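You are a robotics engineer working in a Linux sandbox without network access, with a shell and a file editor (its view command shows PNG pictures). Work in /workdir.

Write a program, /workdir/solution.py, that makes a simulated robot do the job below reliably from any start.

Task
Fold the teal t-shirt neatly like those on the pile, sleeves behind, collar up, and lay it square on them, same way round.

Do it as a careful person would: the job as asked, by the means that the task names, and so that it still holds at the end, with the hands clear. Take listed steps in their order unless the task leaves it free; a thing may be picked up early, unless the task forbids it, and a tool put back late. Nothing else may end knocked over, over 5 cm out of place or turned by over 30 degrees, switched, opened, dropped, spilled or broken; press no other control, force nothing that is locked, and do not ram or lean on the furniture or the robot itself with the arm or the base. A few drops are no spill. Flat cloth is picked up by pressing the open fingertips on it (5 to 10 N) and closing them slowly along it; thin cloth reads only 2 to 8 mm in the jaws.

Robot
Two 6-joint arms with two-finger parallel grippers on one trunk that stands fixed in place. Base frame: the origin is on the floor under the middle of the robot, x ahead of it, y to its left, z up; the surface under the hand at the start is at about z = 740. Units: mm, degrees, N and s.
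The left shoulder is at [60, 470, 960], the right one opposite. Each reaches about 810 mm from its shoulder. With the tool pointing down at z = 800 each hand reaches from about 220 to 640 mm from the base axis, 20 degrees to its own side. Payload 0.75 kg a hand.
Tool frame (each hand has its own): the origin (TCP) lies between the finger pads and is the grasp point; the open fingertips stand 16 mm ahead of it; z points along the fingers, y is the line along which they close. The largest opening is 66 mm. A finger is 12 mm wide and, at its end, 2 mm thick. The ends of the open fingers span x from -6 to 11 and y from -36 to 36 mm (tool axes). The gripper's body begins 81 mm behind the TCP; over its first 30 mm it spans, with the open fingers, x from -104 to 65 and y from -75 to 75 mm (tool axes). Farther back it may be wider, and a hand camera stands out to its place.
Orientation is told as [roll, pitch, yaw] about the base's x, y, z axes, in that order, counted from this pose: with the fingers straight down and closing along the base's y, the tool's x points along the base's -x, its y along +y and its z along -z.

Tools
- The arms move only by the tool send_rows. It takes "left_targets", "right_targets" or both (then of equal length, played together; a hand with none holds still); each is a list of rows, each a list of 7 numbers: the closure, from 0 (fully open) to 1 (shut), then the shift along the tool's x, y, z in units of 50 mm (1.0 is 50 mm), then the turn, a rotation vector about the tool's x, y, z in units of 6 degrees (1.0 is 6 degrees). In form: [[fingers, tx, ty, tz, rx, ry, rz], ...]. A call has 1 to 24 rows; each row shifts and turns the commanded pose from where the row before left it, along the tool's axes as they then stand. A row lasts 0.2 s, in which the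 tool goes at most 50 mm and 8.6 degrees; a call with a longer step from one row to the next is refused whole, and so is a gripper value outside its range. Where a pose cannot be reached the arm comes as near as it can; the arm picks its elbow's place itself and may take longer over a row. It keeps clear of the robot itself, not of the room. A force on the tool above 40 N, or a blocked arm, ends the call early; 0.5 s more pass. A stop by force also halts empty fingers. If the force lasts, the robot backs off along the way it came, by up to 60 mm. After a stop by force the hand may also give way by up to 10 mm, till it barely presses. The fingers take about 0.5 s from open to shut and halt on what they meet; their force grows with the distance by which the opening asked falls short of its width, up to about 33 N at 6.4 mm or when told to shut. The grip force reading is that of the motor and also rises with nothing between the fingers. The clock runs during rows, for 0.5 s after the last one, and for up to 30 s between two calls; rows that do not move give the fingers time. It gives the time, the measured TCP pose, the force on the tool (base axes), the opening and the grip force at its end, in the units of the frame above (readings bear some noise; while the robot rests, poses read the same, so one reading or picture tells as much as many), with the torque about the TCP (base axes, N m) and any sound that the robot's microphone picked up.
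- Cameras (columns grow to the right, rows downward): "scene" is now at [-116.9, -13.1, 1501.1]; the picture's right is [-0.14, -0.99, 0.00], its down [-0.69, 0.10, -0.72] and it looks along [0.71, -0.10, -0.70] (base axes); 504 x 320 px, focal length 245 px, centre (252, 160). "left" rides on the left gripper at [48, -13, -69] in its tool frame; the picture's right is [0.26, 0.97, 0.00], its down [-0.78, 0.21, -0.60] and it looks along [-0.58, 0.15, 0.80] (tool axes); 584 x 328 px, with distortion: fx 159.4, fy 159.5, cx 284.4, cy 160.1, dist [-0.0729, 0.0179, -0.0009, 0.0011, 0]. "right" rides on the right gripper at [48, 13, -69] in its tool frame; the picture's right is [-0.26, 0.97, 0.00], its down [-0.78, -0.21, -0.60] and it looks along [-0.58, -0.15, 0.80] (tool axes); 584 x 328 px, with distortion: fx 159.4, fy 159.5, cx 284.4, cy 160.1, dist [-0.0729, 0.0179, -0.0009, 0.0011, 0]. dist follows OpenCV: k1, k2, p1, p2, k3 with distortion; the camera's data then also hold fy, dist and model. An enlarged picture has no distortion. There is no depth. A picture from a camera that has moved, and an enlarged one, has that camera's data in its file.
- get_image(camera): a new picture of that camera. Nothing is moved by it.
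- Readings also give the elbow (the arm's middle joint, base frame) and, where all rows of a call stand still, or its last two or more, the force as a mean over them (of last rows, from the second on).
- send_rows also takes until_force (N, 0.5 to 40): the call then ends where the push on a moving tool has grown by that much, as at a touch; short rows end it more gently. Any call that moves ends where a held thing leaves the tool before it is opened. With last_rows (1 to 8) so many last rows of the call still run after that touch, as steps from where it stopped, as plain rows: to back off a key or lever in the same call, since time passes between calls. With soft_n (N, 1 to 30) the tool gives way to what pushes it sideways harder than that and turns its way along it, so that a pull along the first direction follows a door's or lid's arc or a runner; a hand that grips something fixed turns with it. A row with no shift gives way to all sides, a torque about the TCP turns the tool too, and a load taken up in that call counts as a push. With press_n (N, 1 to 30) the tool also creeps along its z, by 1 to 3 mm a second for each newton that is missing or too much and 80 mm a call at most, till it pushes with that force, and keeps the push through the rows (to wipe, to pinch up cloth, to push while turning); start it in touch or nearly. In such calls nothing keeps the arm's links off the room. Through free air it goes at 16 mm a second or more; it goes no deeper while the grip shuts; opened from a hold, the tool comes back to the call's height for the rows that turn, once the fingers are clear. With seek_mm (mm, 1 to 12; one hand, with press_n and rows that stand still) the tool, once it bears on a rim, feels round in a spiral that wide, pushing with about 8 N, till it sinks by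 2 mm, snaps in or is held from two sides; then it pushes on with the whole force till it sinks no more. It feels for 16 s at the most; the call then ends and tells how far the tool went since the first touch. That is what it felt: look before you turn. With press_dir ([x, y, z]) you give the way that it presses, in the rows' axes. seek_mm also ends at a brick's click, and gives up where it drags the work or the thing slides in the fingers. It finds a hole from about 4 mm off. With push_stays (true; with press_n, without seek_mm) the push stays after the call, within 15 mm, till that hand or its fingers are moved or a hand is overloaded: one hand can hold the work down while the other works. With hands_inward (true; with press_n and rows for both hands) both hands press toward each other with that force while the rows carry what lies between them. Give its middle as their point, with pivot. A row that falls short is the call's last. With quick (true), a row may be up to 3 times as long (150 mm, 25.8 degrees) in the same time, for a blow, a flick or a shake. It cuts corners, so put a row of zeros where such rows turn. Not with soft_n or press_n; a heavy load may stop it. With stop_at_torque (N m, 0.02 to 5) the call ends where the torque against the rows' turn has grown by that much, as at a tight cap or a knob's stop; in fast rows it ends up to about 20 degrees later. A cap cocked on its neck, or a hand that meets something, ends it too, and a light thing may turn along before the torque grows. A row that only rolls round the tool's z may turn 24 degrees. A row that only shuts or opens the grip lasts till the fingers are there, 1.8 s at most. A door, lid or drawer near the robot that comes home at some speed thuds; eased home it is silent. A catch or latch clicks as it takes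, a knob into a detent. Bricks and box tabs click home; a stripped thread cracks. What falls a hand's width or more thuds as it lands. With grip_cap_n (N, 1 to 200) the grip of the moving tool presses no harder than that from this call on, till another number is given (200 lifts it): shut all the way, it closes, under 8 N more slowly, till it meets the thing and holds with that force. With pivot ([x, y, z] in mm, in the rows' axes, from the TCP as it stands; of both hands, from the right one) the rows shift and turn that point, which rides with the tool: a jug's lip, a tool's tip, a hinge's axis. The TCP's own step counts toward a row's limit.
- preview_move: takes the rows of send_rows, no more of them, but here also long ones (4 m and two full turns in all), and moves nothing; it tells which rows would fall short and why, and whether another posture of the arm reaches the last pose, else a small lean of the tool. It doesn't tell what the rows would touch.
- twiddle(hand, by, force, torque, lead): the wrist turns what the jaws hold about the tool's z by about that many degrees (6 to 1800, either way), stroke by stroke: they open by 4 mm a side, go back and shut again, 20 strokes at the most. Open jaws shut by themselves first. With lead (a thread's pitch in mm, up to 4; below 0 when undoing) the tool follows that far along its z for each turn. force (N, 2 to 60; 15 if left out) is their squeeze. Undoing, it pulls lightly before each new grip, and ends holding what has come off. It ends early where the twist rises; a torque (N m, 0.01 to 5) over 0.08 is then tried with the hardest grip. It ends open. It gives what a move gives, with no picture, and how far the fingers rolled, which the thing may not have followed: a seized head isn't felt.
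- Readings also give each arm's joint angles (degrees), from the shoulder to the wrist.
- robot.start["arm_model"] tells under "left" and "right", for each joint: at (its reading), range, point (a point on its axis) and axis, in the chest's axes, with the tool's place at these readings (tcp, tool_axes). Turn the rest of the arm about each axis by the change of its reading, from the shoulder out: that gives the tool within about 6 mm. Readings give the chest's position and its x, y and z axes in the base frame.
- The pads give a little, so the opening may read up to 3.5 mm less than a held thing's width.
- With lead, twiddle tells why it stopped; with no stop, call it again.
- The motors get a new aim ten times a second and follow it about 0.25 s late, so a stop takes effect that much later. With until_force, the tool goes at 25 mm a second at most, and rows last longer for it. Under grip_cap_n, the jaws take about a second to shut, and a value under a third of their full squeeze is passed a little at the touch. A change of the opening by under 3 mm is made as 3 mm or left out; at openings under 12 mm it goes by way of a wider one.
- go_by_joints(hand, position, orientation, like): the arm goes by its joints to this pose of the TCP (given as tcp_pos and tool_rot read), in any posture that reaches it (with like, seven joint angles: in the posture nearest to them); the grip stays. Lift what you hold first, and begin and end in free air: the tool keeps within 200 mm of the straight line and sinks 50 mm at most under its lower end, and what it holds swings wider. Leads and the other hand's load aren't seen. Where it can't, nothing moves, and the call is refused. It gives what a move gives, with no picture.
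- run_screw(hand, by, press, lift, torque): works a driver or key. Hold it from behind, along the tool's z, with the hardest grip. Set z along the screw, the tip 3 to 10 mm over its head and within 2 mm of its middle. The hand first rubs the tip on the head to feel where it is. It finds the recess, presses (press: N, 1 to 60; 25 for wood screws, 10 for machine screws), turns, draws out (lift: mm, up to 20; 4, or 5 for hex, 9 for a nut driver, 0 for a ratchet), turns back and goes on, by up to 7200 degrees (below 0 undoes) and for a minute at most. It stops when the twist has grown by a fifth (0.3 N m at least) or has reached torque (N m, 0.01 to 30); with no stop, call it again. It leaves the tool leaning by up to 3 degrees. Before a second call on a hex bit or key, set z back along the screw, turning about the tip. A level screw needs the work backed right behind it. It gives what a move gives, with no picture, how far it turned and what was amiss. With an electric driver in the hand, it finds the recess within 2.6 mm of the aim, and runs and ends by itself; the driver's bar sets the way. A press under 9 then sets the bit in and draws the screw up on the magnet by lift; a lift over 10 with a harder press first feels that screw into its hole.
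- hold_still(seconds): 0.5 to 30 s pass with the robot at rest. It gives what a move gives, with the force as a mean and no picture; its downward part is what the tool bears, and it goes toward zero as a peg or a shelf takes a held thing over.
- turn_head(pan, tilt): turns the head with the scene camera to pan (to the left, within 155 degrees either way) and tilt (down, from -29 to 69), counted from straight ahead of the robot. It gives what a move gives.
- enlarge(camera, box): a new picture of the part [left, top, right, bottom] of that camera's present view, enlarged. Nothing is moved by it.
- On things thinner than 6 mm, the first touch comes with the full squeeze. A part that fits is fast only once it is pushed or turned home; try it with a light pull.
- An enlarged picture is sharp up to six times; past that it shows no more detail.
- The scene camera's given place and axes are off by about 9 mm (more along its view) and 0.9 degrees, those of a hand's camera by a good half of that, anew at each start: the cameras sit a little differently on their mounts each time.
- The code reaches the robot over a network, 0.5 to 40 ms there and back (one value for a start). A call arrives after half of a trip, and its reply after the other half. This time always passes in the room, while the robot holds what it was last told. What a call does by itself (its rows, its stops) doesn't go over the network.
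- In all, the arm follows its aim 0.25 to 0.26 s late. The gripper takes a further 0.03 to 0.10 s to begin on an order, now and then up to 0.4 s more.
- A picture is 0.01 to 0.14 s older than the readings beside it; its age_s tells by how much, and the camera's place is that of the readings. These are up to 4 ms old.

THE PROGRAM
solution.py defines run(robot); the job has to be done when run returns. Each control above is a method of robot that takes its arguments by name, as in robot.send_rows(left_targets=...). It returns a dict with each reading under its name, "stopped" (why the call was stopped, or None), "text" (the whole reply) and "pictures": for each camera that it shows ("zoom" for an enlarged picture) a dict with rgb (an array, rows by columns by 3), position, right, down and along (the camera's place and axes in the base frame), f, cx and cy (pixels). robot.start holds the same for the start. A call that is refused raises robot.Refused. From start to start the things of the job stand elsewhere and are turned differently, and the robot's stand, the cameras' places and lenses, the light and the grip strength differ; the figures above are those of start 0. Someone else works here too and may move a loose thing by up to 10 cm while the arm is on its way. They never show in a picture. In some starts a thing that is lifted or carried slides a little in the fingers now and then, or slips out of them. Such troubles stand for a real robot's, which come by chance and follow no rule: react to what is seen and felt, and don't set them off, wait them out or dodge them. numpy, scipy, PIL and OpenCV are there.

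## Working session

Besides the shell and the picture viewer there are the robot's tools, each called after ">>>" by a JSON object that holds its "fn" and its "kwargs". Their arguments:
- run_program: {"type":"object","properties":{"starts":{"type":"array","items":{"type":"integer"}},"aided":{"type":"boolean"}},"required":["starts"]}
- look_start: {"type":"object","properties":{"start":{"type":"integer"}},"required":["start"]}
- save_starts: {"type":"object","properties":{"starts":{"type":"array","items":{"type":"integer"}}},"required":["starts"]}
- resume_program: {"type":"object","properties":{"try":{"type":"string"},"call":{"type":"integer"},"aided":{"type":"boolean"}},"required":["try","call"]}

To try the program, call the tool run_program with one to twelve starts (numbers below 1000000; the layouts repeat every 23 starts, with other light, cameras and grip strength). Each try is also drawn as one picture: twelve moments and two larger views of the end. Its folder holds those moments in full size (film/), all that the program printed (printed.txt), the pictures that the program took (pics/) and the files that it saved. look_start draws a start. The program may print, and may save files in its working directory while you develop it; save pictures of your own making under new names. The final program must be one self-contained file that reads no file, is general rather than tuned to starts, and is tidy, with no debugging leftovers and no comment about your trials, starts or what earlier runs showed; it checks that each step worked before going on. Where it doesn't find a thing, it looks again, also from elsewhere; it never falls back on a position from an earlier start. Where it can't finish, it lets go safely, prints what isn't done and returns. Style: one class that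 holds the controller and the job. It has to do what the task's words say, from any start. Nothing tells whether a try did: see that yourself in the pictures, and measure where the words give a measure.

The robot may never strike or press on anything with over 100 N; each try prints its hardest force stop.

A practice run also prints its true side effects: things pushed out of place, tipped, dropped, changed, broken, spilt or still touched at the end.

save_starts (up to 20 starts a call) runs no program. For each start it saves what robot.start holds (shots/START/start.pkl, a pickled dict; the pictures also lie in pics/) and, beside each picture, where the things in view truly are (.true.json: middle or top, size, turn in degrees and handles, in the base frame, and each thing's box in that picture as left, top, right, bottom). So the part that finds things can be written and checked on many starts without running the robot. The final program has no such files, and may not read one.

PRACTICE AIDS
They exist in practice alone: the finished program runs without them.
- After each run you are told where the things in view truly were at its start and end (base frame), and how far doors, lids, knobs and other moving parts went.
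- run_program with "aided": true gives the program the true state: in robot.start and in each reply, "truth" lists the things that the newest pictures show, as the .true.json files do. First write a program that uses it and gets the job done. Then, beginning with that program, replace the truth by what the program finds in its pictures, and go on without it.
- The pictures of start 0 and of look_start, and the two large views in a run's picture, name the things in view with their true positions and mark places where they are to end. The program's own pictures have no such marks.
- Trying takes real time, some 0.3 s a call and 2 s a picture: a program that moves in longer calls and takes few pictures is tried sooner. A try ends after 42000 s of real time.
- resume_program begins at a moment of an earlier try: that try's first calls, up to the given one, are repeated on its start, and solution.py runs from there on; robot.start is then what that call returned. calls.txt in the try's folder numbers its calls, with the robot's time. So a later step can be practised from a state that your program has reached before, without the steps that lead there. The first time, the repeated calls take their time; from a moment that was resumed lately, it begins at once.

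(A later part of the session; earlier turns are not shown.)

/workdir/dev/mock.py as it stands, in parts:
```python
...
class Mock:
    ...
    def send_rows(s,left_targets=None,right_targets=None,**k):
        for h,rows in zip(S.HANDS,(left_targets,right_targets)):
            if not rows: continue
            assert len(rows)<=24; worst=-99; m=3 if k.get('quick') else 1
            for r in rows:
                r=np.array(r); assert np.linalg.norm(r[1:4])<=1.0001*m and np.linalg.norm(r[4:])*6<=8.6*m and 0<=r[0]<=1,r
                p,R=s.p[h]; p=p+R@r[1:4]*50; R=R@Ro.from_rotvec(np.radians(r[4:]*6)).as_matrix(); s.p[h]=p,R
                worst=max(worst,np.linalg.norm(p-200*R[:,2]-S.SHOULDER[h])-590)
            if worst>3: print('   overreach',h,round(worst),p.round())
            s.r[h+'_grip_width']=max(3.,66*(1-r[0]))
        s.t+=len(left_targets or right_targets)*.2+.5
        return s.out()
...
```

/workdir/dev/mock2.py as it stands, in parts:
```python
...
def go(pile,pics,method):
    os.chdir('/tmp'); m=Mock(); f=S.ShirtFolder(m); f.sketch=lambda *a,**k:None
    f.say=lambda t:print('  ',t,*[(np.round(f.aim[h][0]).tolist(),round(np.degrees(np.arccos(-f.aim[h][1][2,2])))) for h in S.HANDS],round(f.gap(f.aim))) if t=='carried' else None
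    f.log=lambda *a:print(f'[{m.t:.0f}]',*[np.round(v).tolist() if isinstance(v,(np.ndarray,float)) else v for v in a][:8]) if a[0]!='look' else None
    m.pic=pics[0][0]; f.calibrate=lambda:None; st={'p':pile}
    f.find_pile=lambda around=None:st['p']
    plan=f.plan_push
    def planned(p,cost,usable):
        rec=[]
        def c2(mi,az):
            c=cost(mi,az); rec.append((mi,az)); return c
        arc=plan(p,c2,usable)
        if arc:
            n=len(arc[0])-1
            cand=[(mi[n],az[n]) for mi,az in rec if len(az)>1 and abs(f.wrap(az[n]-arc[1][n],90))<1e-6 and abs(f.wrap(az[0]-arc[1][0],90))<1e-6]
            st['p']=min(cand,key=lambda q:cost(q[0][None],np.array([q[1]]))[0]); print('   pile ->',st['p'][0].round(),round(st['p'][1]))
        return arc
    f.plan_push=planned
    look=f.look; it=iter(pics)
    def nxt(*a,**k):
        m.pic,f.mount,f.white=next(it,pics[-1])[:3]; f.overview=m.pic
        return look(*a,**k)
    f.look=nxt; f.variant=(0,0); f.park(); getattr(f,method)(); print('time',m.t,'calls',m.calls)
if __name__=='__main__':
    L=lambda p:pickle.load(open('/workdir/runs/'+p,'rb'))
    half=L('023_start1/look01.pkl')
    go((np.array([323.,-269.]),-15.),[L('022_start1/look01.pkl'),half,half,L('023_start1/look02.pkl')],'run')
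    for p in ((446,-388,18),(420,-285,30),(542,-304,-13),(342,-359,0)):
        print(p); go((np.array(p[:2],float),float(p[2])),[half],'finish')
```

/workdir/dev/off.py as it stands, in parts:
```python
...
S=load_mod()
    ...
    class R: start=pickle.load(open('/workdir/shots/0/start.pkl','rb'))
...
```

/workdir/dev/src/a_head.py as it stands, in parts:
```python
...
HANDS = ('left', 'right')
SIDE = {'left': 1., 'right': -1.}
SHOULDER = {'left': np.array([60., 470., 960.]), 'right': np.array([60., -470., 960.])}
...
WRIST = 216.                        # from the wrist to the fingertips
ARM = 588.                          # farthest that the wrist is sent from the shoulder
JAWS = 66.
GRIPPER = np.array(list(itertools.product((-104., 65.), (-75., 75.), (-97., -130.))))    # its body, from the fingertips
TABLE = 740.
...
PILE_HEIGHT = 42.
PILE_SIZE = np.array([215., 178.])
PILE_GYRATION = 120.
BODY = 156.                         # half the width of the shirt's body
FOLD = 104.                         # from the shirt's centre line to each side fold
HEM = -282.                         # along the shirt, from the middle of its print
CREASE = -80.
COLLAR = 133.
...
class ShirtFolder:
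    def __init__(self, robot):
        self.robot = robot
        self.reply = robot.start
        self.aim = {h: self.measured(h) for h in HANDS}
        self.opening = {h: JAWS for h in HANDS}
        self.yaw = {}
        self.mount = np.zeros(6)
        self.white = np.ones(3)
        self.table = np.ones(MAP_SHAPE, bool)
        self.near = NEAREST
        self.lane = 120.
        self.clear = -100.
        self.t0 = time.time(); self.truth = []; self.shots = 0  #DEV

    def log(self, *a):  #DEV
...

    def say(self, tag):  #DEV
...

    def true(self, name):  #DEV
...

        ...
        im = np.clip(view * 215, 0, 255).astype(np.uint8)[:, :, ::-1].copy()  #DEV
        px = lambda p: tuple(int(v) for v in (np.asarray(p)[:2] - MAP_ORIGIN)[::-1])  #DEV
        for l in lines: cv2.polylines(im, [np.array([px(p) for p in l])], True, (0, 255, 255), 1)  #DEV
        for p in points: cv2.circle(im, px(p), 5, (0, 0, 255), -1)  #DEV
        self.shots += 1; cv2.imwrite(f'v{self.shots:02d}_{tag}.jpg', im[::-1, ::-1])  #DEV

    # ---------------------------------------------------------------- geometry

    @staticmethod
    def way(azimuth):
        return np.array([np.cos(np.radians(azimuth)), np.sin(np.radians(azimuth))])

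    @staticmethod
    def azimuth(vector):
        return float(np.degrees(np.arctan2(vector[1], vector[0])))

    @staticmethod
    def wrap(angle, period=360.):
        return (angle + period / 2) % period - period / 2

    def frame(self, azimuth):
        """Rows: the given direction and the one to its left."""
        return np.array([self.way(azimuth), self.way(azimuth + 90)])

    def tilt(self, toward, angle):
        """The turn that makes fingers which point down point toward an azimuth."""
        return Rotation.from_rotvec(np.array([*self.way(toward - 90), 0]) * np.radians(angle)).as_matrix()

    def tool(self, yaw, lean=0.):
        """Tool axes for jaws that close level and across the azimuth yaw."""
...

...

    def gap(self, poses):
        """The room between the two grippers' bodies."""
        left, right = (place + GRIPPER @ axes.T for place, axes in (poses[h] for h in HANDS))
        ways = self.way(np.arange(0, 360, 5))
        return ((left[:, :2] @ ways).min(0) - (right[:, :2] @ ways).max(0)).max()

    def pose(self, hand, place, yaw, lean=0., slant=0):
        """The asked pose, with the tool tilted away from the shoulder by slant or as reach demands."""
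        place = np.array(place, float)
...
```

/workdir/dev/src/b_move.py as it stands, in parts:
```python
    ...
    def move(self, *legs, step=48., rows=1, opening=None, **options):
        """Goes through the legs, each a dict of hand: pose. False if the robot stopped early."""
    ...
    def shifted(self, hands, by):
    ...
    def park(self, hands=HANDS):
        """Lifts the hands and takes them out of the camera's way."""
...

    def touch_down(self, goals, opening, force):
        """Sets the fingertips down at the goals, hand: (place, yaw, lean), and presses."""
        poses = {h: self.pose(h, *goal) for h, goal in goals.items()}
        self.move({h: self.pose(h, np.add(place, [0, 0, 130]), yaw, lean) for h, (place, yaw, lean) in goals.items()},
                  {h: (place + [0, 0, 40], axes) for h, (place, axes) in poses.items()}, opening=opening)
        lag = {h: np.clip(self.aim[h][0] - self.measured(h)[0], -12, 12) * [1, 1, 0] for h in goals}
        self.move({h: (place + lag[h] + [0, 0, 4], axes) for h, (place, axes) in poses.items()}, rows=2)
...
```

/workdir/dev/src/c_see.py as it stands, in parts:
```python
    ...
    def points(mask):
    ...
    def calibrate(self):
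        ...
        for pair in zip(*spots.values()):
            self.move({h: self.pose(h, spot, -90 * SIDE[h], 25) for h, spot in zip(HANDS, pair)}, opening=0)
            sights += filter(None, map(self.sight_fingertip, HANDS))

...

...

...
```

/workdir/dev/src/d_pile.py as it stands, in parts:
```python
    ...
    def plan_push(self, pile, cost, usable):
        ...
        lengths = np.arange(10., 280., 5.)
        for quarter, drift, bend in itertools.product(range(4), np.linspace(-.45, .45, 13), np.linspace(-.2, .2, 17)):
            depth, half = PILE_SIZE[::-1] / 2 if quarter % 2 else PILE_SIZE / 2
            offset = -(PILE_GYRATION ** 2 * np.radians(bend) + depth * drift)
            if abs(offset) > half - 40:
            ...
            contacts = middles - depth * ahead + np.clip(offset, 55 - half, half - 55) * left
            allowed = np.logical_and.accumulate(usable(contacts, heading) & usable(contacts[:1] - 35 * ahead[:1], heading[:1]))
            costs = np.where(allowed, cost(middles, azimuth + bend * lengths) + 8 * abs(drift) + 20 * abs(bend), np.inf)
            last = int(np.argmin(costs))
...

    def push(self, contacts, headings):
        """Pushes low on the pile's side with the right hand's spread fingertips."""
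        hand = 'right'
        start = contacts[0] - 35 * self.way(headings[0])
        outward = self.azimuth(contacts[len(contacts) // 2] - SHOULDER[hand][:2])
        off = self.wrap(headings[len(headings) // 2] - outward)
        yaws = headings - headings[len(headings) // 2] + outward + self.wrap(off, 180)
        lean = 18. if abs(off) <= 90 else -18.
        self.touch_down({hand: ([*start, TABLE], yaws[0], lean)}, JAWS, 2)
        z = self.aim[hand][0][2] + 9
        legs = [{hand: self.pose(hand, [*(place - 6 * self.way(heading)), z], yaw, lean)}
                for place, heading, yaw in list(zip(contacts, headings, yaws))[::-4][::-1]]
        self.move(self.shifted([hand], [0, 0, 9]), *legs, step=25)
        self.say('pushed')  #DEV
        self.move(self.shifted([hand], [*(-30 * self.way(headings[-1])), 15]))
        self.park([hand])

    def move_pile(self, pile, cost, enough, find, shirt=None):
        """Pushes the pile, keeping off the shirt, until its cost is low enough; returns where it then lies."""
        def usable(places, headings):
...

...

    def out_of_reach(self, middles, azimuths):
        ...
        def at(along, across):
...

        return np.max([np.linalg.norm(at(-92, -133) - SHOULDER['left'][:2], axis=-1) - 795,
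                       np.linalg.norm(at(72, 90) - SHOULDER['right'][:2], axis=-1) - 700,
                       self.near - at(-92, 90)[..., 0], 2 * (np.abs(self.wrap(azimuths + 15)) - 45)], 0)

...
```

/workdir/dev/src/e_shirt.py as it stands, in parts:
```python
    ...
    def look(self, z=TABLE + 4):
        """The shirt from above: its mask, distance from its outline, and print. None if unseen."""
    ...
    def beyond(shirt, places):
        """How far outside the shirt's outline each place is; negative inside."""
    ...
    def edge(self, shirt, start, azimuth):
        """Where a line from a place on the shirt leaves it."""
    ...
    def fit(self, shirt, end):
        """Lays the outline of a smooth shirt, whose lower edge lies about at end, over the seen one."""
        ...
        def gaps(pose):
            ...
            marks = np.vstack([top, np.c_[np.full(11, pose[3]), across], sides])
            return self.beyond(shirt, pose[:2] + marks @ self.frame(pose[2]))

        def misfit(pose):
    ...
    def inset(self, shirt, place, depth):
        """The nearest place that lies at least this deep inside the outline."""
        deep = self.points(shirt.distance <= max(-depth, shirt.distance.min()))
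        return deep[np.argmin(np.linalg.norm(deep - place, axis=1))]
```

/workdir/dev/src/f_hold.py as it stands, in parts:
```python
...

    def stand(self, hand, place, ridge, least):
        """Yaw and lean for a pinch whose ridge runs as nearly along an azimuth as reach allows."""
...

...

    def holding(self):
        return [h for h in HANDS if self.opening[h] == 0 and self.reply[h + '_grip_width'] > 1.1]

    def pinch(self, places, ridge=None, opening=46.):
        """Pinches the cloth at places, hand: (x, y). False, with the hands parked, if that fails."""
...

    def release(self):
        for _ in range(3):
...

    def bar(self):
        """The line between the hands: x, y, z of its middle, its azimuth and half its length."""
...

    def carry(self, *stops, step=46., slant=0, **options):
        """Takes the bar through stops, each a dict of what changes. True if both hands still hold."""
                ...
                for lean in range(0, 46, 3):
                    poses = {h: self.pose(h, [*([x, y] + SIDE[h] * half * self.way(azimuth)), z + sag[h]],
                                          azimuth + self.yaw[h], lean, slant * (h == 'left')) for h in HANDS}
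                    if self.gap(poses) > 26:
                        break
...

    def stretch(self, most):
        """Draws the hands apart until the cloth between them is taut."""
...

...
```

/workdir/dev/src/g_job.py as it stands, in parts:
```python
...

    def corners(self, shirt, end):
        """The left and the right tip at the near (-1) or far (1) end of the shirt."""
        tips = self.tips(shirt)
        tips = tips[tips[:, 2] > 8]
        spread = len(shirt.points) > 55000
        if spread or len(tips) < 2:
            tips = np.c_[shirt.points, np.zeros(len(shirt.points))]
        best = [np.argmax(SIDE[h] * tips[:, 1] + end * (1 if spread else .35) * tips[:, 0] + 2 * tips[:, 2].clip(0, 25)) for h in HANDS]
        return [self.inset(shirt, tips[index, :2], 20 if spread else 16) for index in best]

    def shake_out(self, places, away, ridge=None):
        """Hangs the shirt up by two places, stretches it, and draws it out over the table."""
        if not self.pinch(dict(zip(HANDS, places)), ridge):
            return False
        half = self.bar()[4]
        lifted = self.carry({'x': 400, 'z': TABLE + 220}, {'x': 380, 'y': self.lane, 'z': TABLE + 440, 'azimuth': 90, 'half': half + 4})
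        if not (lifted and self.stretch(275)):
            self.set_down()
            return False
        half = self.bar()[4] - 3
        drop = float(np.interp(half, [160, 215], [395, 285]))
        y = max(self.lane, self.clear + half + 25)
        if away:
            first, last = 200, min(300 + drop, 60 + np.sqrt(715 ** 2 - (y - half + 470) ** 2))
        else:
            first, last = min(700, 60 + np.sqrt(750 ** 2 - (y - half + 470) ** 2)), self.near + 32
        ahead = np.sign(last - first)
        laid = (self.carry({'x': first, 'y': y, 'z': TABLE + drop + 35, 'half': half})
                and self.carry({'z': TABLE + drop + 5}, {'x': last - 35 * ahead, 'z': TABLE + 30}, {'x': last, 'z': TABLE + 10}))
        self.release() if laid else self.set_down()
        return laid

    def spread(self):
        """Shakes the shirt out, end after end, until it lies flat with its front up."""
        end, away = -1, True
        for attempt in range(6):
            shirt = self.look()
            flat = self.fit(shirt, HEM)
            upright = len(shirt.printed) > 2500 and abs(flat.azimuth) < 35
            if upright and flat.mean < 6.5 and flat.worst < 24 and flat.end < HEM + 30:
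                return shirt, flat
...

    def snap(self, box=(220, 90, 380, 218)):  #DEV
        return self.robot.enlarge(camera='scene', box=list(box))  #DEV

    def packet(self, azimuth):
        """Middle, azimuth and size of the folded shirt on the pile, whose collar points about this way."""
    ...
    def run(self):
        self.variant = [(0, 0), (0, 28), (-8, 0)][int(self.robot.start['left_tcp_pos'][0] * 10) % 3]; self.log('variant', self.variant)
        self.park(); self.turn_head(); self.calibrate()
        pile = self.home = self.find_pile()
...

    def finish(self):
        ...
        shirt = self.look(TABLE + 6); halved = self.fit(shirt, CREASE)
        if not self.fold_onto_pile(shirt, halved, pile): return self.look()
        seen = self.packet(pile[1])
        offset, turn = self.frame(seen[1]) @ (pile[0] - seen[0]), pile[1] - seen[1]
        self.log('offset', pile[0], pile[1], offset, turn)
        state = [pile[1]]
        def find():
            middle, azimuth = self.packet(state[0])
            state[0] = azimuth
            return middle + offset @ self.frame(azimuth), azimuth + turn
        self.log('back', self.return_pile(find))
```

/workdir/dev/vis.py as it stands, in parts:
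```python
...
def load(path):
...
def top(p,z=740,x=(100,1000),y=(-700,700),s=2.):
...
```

```bash
cd /workdir; cp -r dev/src dev/src_025; python3 - <<'P'
def sub(fn,a,b):
    s=open(fn).read(); assert a in s,(fn,a); open(fn,'w').write(s.replace(a,b))
def between(fn,a,b,new):
    s=open(fn).read(); i=s.index(a); j=s.index(b,i) if b else len(s); open(fn,'w').write(s[:i]+new+s[j:])
H='dev/src/a_head.py'
sub(H,"ARM = 588.                          # farthest that the wrist is sent from the shoulder\n",
 "ARM = 606.                          # from the shoulder to the wrist, stretched out\n")
sub(H,"FOLD = 104. ","FOLD = 92.  ")
sub(H,"HEM = -282. ","HEM = -293. ")
sub(H,"CREASE = -80.","CREASE = -76.")
between(H,"    @staticmethod\n    def overreach","    def gap(",'''    @staticmethod
    def strain(hand, place, fingers):
        """How far the arm is past its limits with the fingers pointing these ways; below 0 it is at ease."""
        wrist = place - WRIST * fingers - SHOULDER[hand]
        level, length = np.linalg.norm(wrist[..., :2], axis=-1), np.linalg.norm(wrist, axis=-1)
        rise, elbow = np.degrees([np.arctan2(wrist[..., 2], level), np.arccos(np.minimum(1, length / ARM))])
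        dip = np.degrees(np.arctan2(-fingers[..., 2], (fingers[..., :2] * wrist[..., :2]).sum(-1) / level))
        bend = dip + rise - elbow
        return np.max([length - ARM + 18, 4 * (12.5 - rise - elbow), 2 * (14 - bend), 2 * (bend - 120)], 0)

''')
between(H,"    def pose(",None,'''    def pose(self, hand, place, axes):
        """The asked pose, with the tool tilted from or toward the shoulder as far as the arm needs."""
        place, angles = np.array(place, float), np.arange(-45, 88)
        tilts = self.tilt(self.azimuth(place - SHOULDER[hand]), angles[:, None]) @ axes
        strain = np.maximum(self.strain(hand, place, tilts[..., 2]), 1000 * (tilts[:, 2, 2] + .05))
        return place, tilts[np.argmin(100 * strain.clip(0) + np.abs(angles))]

''')
B='dev/src/b_move.py'
between(B,"    def touch_down(","        lag =",'''    def touch_down(self, goals, opening, force):
        """Sets the fingertips down at the goals, hand: (place, axes), and presses."""
        poses = {h: self.pose(h, *goal) for h, goal in goals.items()}
        self.move({h: self.pose(h, place + [0, 0, 130], axes) for h, (place, axes) in poses.items()},
                  {h: (place + [0, 0, 40], axes) for h, (place, axes) in poses.items()}, opening=opening)
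''')
C='dev/src/c_see.py'
sub(C,"self.pose(h, spot, -90 * SIDE[h], 25)","self.pose(h, spot, self.tool(-90 * SIDE[h], 25))")
D='dev/src/d_pile.py'
sub(D,"usable(contacts[:1] - 35 * ahead[:1], heading[:1])","usable(contacts[:1] - 50 * ahead[:1], heading[:1])")
sub(D,"np.linspace(-.45, .45, 13), np.linspace(-.2, .2, 17)","np.linspace(-.45, .45, 13), np.linspace(-.24, .24, 17)")
sub(D,"offset = -(PILE_GYRATION ** 2 * np.radians(bend) + depth * drift)","offset = -(PILE_GYRATION ** 2 * np.radians(bend) + depth * drift)")
sub(H,"PILE_GYRATION = 120.","PILE_GYRATION = 105.")
sub(D,"+ 8 * abs(drift) + 20 * abs(bend), np.inf)","+ 8 * abs(drift) + 20 * abs(bend) + 6 * (quarter == 2), np.inf)")
between(D,"    def push(","    def move_pile(",'''    def push(self, contacts, headings):
        """Pushes low on the pile's side with the right hand's spread fingertips."""
        hand, halfway = 'right', len(contacts) // 2
        off = self.wrap(headings[halfway] - self.azimuth(contacts[halfway] - SHOULDER[hand][:2]))
        tools = [self.tool(heading, 22) if abs(off) <= 90 else self.tool(heading + 180, -26) for heading in headings]
        self.touch_down({hand: ([*(contacts[0] - 50 * self.way(headings[0])), TABLE], tools[0])}, JAWS, 2)
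        z = self.aim[hand][0][2] + 10
        legs = [{hand: self.pose(hand, [*(place - 6 * self.way(heading)), z], axes)}
                for place, heading, axes in list(zip(contacts, headings, tools))[::-4][::-1]]
        self.move(self.shifted([hand], [0, 0, 10]), *legs, step=25)
        self.say('pushed')  #DEV
        self.move(self.shifted([hand], [*(-35 * self.way(headings[-1])), 15]))
        self.park([hand])

''')
sub(D,"at(-92, -133) - SHOULDER['left'][:2], axis=-1) - 795","at(-95, -121) - SHOULDER['left'][:2], axis=-1) - 792")
sub(D,"self.near - at(-92, 90)[..., 0], 2 * (np.abs(self.wrap(azimuths + 15)) - 45)], 0)","self.near - at(-95, 80)[..., 0], 3 * (np.abs(self.wrap(azimuths + 25)) - 35)], 0)")
sub(D,"at(72, 90)","at(70, 80)")
E='dev/src/e_shirt.py'
sub(E,"            return self.beyond(shirt, pose[:2] + marks @ self.frame(pose[2]))\n",
"""            found = self.beyond(shirt, pose[:2] + marks @ self.frame(pose[2]))
            if end > HEM:       # the hem may show beyond the shoulders
                found[:11] -= found[:11].clip(top[:, 0] - COLLAR, 0)
            return found
""")
sub(E,"        deep = self.points(shirt.distance <= max(-depth, shirt.distance.min()))\n",
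"""        deep = self.points(shirt.distance <= max(-depth, shirt.distance.min() + 3))
        deep = deep[deep[:, 0] >= min(self.near + 6, deep[:, 0].max())]
""")
F='dev/src/f_hold.py'
between(F,"    def stand(","    def holding(",'''    def stances(self, hand, place, ridge=0., weight=0.):
        """The tool axes with which a hand can pinch at a place, each with a cost for leaning and missing the ridge."""
        outward = self.azimuth(place - SHOULDER[hand])
        found = []
        for off, lean in itertools.product(np.arange(-90, 90, 7.5), range(0, 43, 3)):
            axes = self.tool(outward + self.wrap(ridge + off - outward, 180), lean)
            if self.strain(hand, place - [0, 0, 8], axes[:, 2]) <= -2:
                found.append((lean ** 2 / 30 + weight * abs(off), axes))
        return found

    def stand(self, places, ridge, weight):
        """The best poses for pinching at places, hand: (x, y, z), that keep the grippers apart; or None."""
        choices = itertools.product(*(self.stances(h, place, ridge, weight) for h, place in places.items()))
        for choice in sorted(choices, key=lambda choice: sum(cost for cost, _ in choice)):
            poses = {h: (place, axes) for (h, place), (_, axes) in zip(places.items(), choice)}
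            if len(poses) == 1 or self.gap(poses) > 22:
                return poses
        return None

''')
between(F,"    def pinch(","    def release(",'''    def pinch(self, poses, opening=46., force=5, **options):
        """Presses the open fingertips on the cloth and shuts them. False, with the hands parked, if they miss it."""
        self.log('pinch', *[np.r_[p[:2], self.azimuth(a[:, 1]) - 90, np.degrees(np.arccos(-a[2, 2]))] for p, a in poses.values()])  #DEV
        self.touch_down(poses, opening, force)
        for _ in range(3):
            if self.move(self.shifted(poses, [0, 0, -1]), opening=0, press_n=force, **options):
                break
        self.say('pinched')  #DEV
        self.move(self.shifted(poses, [0, 0, 4]), rows=3)
        self.say('eased')  #DEV
        self.yaw = {h: self.azimuth(axes[:, 1]) - 90 - self.bar()[3] for h, (_, axes) in poses.items()}
        if len(self.holding()) == len(poses):
            return True
        self.release()
        return False

''')
sub(F,"step=46., slant=0, **options","step=46., **options")
sub(F,"""                    poses = {h: self.pose(h, [*([x, y] + SIDE[h] * half * self.way(azimuth)), z + sag[h]],
                                          azimuth + self.yaw[h], lean, slant * (h == 'left')) for h in HANDS}
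""","""                    poses = {h: self.pose(h, [*([x, y] + SIDE[h] * half * self.way(azimuth)), z + sag[h]],
                                          self.tilt(azimuth, -SIDE[h] * lean) @ self.tool(azimuth + self.yaw[h])) for h in HANDS}
""")
between(F,"    def stretch(",None,'''    def stretch(self, least, most):
        """Draws the hands apart until the cloth between them is taut, which it hardly is below least."""
        for attempt in range(4):
            before, azimuth = dict(self.aim), self.bar()[3]
            self.carry({'half': most}, step=15, until_force=7)
            outward = np.append(self.way(azimuth), 0)
            gains = [(self.aim[h][0] - before[h][0]) @ outward for h in HANDS]
            self.aim = {h: (before[h][0] + gain * outward, self.aim[h][1]) for h, gain in zip(HANDS, gains)}
            self.log('taut', self.bar()[4])  #DEV
            if len(self.holding()) < 2 or self.bar()[4] > least or attempt and gains[0] - gains[1] < 12:
                break
        return len(self.holding()) == 2

    def set_down(self):
        """Lays down whatever is still held, drawing it out along the table, and lets go."""
        holding = self.holding()
        if len(holding) == 2:
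            self.carry({'z': TABLE + 400}, {'x': 280, 'y': self.lane, 'azimuth': 90}, {'x': 520, 'z': TABLE + 14})
        elif holding:
            hand, other = holding[0], HANDS[holding[0] == 'left']
            axes = self.tool(self.azimuth(self.aim[hand][1][:, 1]) - 90)
            self.move(self.shifted([other], [0, 90 * SIDE[other], 60]), opening=28)
            self.park([other])
            path = [[*self.aim[hand][0][:2], TABLE + 440], *np.linspace([250, self.lane, TABLE + 440], [560, self.lane - 40, TABLE + 25], 13)]
            for place in path:
                self.move({hand: self.pose(hand, place, axes)})
        self.release()

''')
G='dev/src/g_job.py'
between(G,"    def corners(","    def snap(",'''    def corners(self, shirt, end):
        """The left and the right tip at the near (-1) or far (1) end of the shirt, or the two farthest apart (0)."""
        tips = self.tips(shirt)
        tips = tips[tips[:, 2] > 8]
        heap = len(shirt.points) < 50000
        if len(tips) < 2 or end and not heap:
            tips = np.c_[shirt.points[::7], np.zeros(len(shirt.points[::7]))]
        if end:
            return [tips[np.argmax(SIDE[h] * tips[:, 1] + end * (.35 if heap else 1) * tips[:, 0] + 2 * tips[:, 2].clip(0, 25)), :2] for h in HANDS]
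        tips = tips[::len(tips) // 300 + 1]
        apart = np.linalg.norm(tips[:, None, :2] - tips[:, :2], axis=-1) + tips[:, 2] + tips[:, 2:]
        return sorted(tips[list(np.unravel_index(np.argmax(apart), apart.shape)), :2], key=lambda tip: -tip[1] - .2 * tip[0])

    def pull(self, shirt, places):
        """Pulls the one of two places that is worse to get at toward where its hand reaches well."""
        needy = max(HANDS, key=lambda h: np.linalg.norm(places[h] - SHOULDER[h]))
        goal = np.array([400, self.lane + (160 if needy == 'left' else -90)])
        for place in np.linspace(places[needy][:2], goal, 12):
            place = np.append(self.inset(shirt, place, 16), TABLE)
            hand = min(HANDS, key=lambda h: np.linalg.norm(place - SHOULDER[h]))
            poses = self.stand({hand: place}, 0, 0)
            if poses:
                by = goal - place[:2]
                by *= min(1, 130 / np.linalg.norm(by))
                if self.pinch(poses):
                    self.move(*[{hand: self.pose(hand, place + [*share * by, height], poses[hand][1])}
                                for share, height in ((.2, 30), (.5, 35), (.8, 30), (1, 14))], step=30)
                    self.release()
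                return

    def hang(self, shirt, tips, span, z=TABLE):
        """Hangs the shirt up by its left and right tip and stretches it; span is the least and most half width."""
        places = {h: np.append(self.inset(shirt, tip, 17 + self.misses % 3 * 5), z) for h, tip in zip(HANDS, tips)}
        poses = self.stand(places, self.azimuth(places['left'] - places['right']) - 90, .3 * (len(shirt.points) > 50000))
        if poses is None:
            self.pull(shirt, places)
            return False
        if not self.pinch(poses):
            self.misses += 1
            return False
        raised = {'x': 380, 'y': self.lane, 'z': TABLE + 440, 'azimuth': 90, 'half': self.bar()[4] + 4}
        if self.carry({'x': 400, 'z': z + 220}, raised) and self.stretch(*span):
            return True
        self.set_down()
        return False

    def let_go(self, laid):
        self.release() if laid else self.set_down()
        return laid

    def lay_out(self, away):
        """Draws the hanging shirt out over the table, away from the robot or toward it."""
        half = self.bar()[4] - 3
        drop = float(np.interp(half, [160, 215], [395, 285]))
        y = max(self.lane, self.clear + half + 25)
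        if away:
            first, last = 200, min(300 + drop, 60 + np.sqrt(705 ** 2 - (y - half + 470) ** 2))
        else:
            first, last = min(700, 60 + np.sqrt(750 ** 2 - (y - half + 470) ** 2)), self.near + 32
        ahead = np.sign(last - first)
        return self.let_go(self.carry({'x': first, 'y': y, 'z': TABLE + drop + 35, 'half': half})
                           and self.carry({'z': TABLE + drop + 5}, {'x': last - 35 * ahead, 'z': TABLE + 30}, {'x': last, 'z': TABLE + 10}))

    def change_hands(self):
        """Sets the held edge down crosswise and takes it up again with each hand at the other's place."""
        y = max(-40, self.clear + 25)
        laid = self.carry({'x': 400, 'y': 190, 'z': TABLE + 400, 'azimuth': 0, 'half': self.bar()[4] - 3},
                          {'y': y + 30, 'z': TABLE + 35}, {'y': y, 'z': TABLE + 10})
        tips = [self.aim[h][0][:2] for h in HANDS[::-1]]
        return self.let_go(laid) and self.hang(self.look(), tips, (130, 156))

    def spread(self):
        """Shakes the shirt out until it lies smooth, with its front up and its collar far; None if it won't."""
        end = None
        for _ in range(12):
            shirt = self.look()
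            flat = self.fit(shirt, HEM)
            front_up = len(shirt.printed) > 2500
            if flat.mean < 9 and flat.end < HEM + 55:
                if front_up and abs(flat.azimuth) < 20 and flat.mean < 5.5 and flat.worst < 22 and flat.end < HEM + 18:
                    return shirt, flat
                hem = flat.origin + np.array([[flat.end, BODY], [flat.end, -BODY]])[::1 if front_up else -1] @ self.frame(flat.azimuth)
                crossed = hem[0, 1] < hem[1, 1]
                if self.hang(shirt, hem[::-1] if crossed else hem, (130, 156)) and (not crossed or self.change_hands()):
                    self.lay_out(away=False)
                end = None
            elif end is None:
                if self.hang(shirt, self.corners(shirt, -(len(shirt.points) < 50000)), (210, 260)) and self.lay_out(away=True):
                    end = -1
            elif self.hang(shirt, self.corners(shirt, end), (130, 260)):
                self.lay_out(away=False)
                end = None
        return None

    def fold_across(self, shirt, flat):
        """Hangs the shirt from its middle and lays it down with the hem half under and the collar to the right."""
        ahead, left = self.frame(flat.azimuth)
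        middle = flat.origin + CREASE * ahead
        places = {h: np.append(self.edge(shirt, middle - 30 * ahead, flat.azimuth + 90 * SIDE[h]) + 30 * ahead - 18 * SIDE[h] * left, TABLE) for h in HANDS}
        poses = self.stand(places, flat.azimuth + 90, 1)
        if not (poses and self.pinch(poses)):
            return False
        return self.let_go(self.carry({'z': TABLE + 120}, {'x': 420, 'y': 50, 'z': TABLE + 290, 'azimuth': 70})
                           and self.stretch(138, 160)
                           and self.carry({'x': 418, 'y': -110, 'azimuth': 0, 'z': TABLE + 275, 'half': self.bar()[4] - 3})
                           and self.carry({'z': TABLE + 215}, {'y': -20, 'z': TABLE + 172}, {'y': 150, 'z': TABLE + 40}, {'y': 195, 'z': TABLE + 12}, step=35))

    def fold_onto_pile(self, shirt, halved, pile):
        """Hangs the halved shirt from its left fold line and lays it on the pile, both sides under."""
        ahead, left = self.frame(halved.azimuth)
        line = halved.origin + FOLD * left
        places = {'left': self.edge(shirt, line, halved.azimuth + 180) + 16 * ahead, 'right': line + (COLLAR - 46) * ahead}
        poses = self.stand({h: np.append(place, TABLE) for h, place in places.items()}, halved.azimuth, 1.5)
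        opening, force, options = self.variant
        if not (poses and self.pinch(poses, opening, force, **options)):
            return False
        middle, azimuth = pile
        along = (np.mean(list(places.values()), 0) - halved.origin) @ ahead - (COLLAR + halved.end) / 2 + 3

        def over(across, height):
            return dict(zip('xy', middle + np.array([along, across]) @ self.frame(azimuth)),
                        z=TABLE + PILE_HEIGHT + height, azimuth=azimuth + 180)

        laid = self.carry({'x': 460, 'z': TABLE + 150}, {'x': 420, 'y': 90, 'z': TABLE + 375, 'half': self.bar()[4] + 7})
        self.truth = self.snap((170, 70, 300, 200)).get('truth', []); self.log('hanging', self.true('teal'))  #DEV
        laid = (laid and self.carry(over(70, 330))
                and self.carry(over(50, 310), over(-52, 226), step=25)
                and self.carry(over(-121, 166), step=25)
                and self.carry(over(-66, 138), over(15, 62), step=25)
                and self.carry(over(32, 46), over(77, 22), step=25))
        return self.let_go(laid)

''')
between(G,"        self.variant = [","        self.park()","""        k = int(self.robot.start['left_tcp_pos'][0] * 10) % 4
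        self.variant = [(46, 5, {}), (62, 8, {}), (46, 8, {'grip_cap_n': 30}), (62, 5, {'grip_cap_n': 30})][k]; self.log('variant', self.variant)
""")
sub(G,"        if not self.fold_onto_pile(shirt, halved, pile): return self.look()\n","""        if not self.fold_onto_pile(shirt, halved, pile):
            shirt = self.look(TABLE + 6); halved = self.fit(shirt, CREASE)
            if halved.mean > 8 or not self.fold_onto_pile(shirt, halved, pile): return self.look()
""")
sub(G,"""        state = [pile[1]]
        def find():
            middle, azimuth = self.packet(state[0])
            state[0] = azimuth
""","""        expected = iter([pile[1]])
        def find():
            middle, azimuth = self.packet(next(expected, self.home[1]))
""")
sub(H,"        self.yaw = {}\n","        self.yaw = {}\n        self.misses = 0\n")
sub(H,"""    def tilt(self, toward, angle):""","""    def tilt(self, toward, angle):""")
P
sed -i "s/f.variant=(0,0)/f.variant=(46,5,{})/" dev/mock2.py
python3 - <<'P'
import re
s=open('/workdir/dev/mock.py').read()
s=s.replace("worst=max(worst,np.linalg.norm(p-200*R[:,2]-S.SHOULDER[h])-590)","worst=max(worst,S.ShirtFolder.strain(h,p+16*R[:,2],R[:,2]))")
open('/workdir/dev/mock.py','w').write(s)
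s=open('/workdir/dev/mock2.py').read()
s=s[:s.index("if __name__")]+'''if __name__=='__main__':
    L=lambda p:pickle.load(open('/workdir/runs/'+p,'rb'))
    seq=lambda s,*n:[L(f'025_start{s}/look{k:02d}.pkl') for k in n]
    import time;t=time.time()
    go((np.array([323.,-269.]),-15.),seq(2,2)+seq(10,2)+seq(1,3)+seq(2,5)+seq(9,6)+seq(1,5)+seq(1,5)+seq(1,4,5,5,9),'run'); print(time.time()-t)
'''
s=s.replace("f.look=nxt;","f.look=nxt; f.return_pile=lambda find:True;")
open('/workdir/dev/mock2.py','w').write(s)
P
python3 dev/mock2.py 2>&1 | grep -v taut | cut -c1-130
```

```text
[5] variant (62, 8, {})
[8] clear -140.0 lane 60
[8] fit [339.0, 116.0, 22.0, 106.0] mean 64.19736 [35, 17, 13, 4, 0, -3, 7, 20, 9, 14, 26] [49, 23, 2, -13, 1, -16, -9, -5, -3, 15
[8] pinch [294.0, 216.0, 3.0, 0.0] [352.0, 39.0, 3.0, 3.0]
   carried ([380.0, 157.0, 1180.0], 13) ([380.0, -37.0, 1180.0], 32) 102
   carried ([380.0, 320.0, 1180.0], 0) ([380.0, -200.0, 1180.0], 7) 362
   carried ([200.0, 399.0, 1060.0], 0) ([200.0, -115.0, 1060.0], 0) 346
   carried ([585.0, 399.0, 750.0], 0) ([585.0, -115.0, 750.0], 13) 363
   overreach right 3 [ 300. -640. 1052.]
[34] fit [535.0, 253.0, 125.0, -163.0] mean 65.112335 [113, 102, 98, 94, 81, 74, 76, 88, 92, 102, 112] [42, 18, 0, -12, -15, -1, 3
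[34] pinch [554.0, 89.0, -68.0, 12.0]
[51] fit [473.0, 179.0, 83.0, -203.0] mean 11.214886 [8, -14, -37, -26, -7, 0, 6, 16, 12, 4, -6] [-18, -26, -5, 8, 6, 4, 2, -1, -3
[51] pinch [335.0, 288.0, -3.0, 0.0] [320.0, 4.0, -3.0, 0.0]
   carried ([380.0, 206.0, 1180.0], 6) ([380.0, -86.0, 1180.0], 24) 180
   carried ([380.0, 320.0, 1180.0], 0) ([380.0, -200.0, 1180.0], 7) 378
   carried ([700.0, 399.0, 1060.0], 36) ([700.0, -115.0, 1060.0], 59) 405
   carried ([264.0, 399.0, 750.0], 0) ([264.0, -115.0, 750.0], 0) 364
[77] fit [358.0, 83.0, -181.0, -302.0] mean 3.8304014 [10, 9, 7, -1, -7, -7, -4, -2, -2, 0, 4] [-4, -1, 1, -1, -2, -2, 1, 2, 3, 3,
[77] pinch [617.0, -53.0, 30.0, 36.0]
[94] fit [532.0, 60.0, -0.0, -293.0] mean 2.1481867 [6, 4, 1, -3, 4, 1, -1, -4, -1, -3, -7] [-1, -2, -1, -1, -2, -1, -1, -1, 2, 2,
[94] pinch [260.0, 195.0, -1.0, 0.0] [257.0, -77.0, -1.0, 0.0]
   carried ([380.0, 200.0, 1180.0], 7) ([380.0, -80.0, 1180.0], 25) 171
   carried ([380.0, 216.0, 1180.0], 4) ([380.0, -96.0, 1180.0], 23) 196
   carried ([553.0, -40.0, 750.0], 37) ([247.0, -40.0, 750.0], 0) 98
[121] pinch [295.0, 58.0, -95.0, 0.0] [528.0, 39.0, 55.0, 33.0]
   carried ([380.0, 181.0, 1180.0], 9) ([380.0, -61.0, 1180.0], 28) 122
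   carried ([380.0, 216.0, 1180.0], 4) ([380.0, -96.0, 1180.0], 23) 176
   carried ([700.0, 213.0, 1170.0], 63) ([700.0, -93.0, 1170.0], 79) 216
   carried ([264.0, 213.0, 750.0], 0) ([264.0, -93.0, 750.0], 0) 133
[150] fit [487.0, 143.0, 7.0, -208.0] mean 35.524033 [15, -4, -10, 3, 1, 4, 16, 30, 23, 36, 56] [45, 24, 3, -19, -41, -42, -33, -1
[150] pinch [614.0, 76.0, -47.0, 30.0] [249.0, 87.0, 88.0, 3.0]
   carried ([380.0, 247.0, 1180.0], 2) ([380.0, -127.0, 1180.0], 18) 224
   carried ([380.0, 320.0, 1180.0], 0) ([380.0, -200.0, 1180.0], 7) 354
   carried ([200.0, 399.0, 1060.0], 0) ([200.0, -115.0, 1060.0], 0) 340
   carried ([585.0, 399.0, 750.0], 0) ([585.0, -115.0, 750.0], 13) 352
   overreach right 3 [ 300. -640. 1052.]
[178] fit [528.0, 55.0, 0.0, -293.0] mean 3.315051 [-10, -10, -5, 1, -3, 5, -5, 5, 7, 6, 6] [5, 4, 3, 2, 2, 0, -2, -2, -2, -2, 1] 
[178] pinch [452.0, 195.0, -90.0, 0.0] [453.0, -85.0, -270.0, 0.0]
   carried ([468.0, 182.0, 1030.0], 0) ([372.0, -82.0, 1030.0], 0) 72
   carried ([475.0, 200.0, 1030.0], 0) ([365.0, -100.0, 1030.0], 0) 112
   carried ([575.0, -110.0, 1015.0], 70) ([261.0, -110.0, 1015.0], 0) 31
   carried ([575.0, 195.0, 752.0], 0) ([261.0, 195.0, 752.0], 31) 119
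   overreach left 14 [ 300.  640. 1052.]
[206] fit [422.0, 136.0, -92.0, -89.0] mean 1.0095345 [1, 0, 0, -2, 0, 0, 0, -3, 1, 0, 0] [0, -2, 0, 2, 1, -2, -2, 0, 2, 3, -1] [3
   pile -> [ 345. -187.] -15
[206] push [303.0, -345.0] [322.0, -273.0] 75.0 75.0
[217] reach -26.0
[217] fit [422.0, 136.0, -92.0, -89.0] mean 1.0095345 [1, 0, 0, -2, 0, 0, 0, -3, 1, 0, 0] [0, -2, 0, 2, 1, -2, -2, 0, 2, 3, -1] [3
[217] pinch [517.0, 204.0, -92.0, 9.0] [512.0, 46.0, 73.0, 36.0]
   carried ([422.0, 175.0, 1115.0], 12) ([418.0, 5.0, 1115.0], 33) 33
[228] hanging None
   carried ([270.0, -94.0, 1112.0], 36) ([435.0, -138.0, 1112.0], 16) 30
   carried ([239.0, -212.0, 1008.0], 46) ([403.0, -256.0, 1008.0], 6) 34
   carried ([221.0, -279.0, 948.0], 60) ([385.0, -323.0, 948.0], 0) 30
   carried ([256.0, -148.0, 844.0], 25) ([421.0, -192.0, 844.0], 18) 29
   carried ([272.0, -88.0, 804.0], 21) ([437.0, -132.0, 804.0], 21) 31
[246] packet [327.0, -174.0] 173.0 [248.0, 221.0] fill 1.0 None None
[246] offset [345.0, -187.0] -15.0 [19.0, -11.0] -8.0
[246] back True
time 246.4 calls 136
2.532162666320801
```

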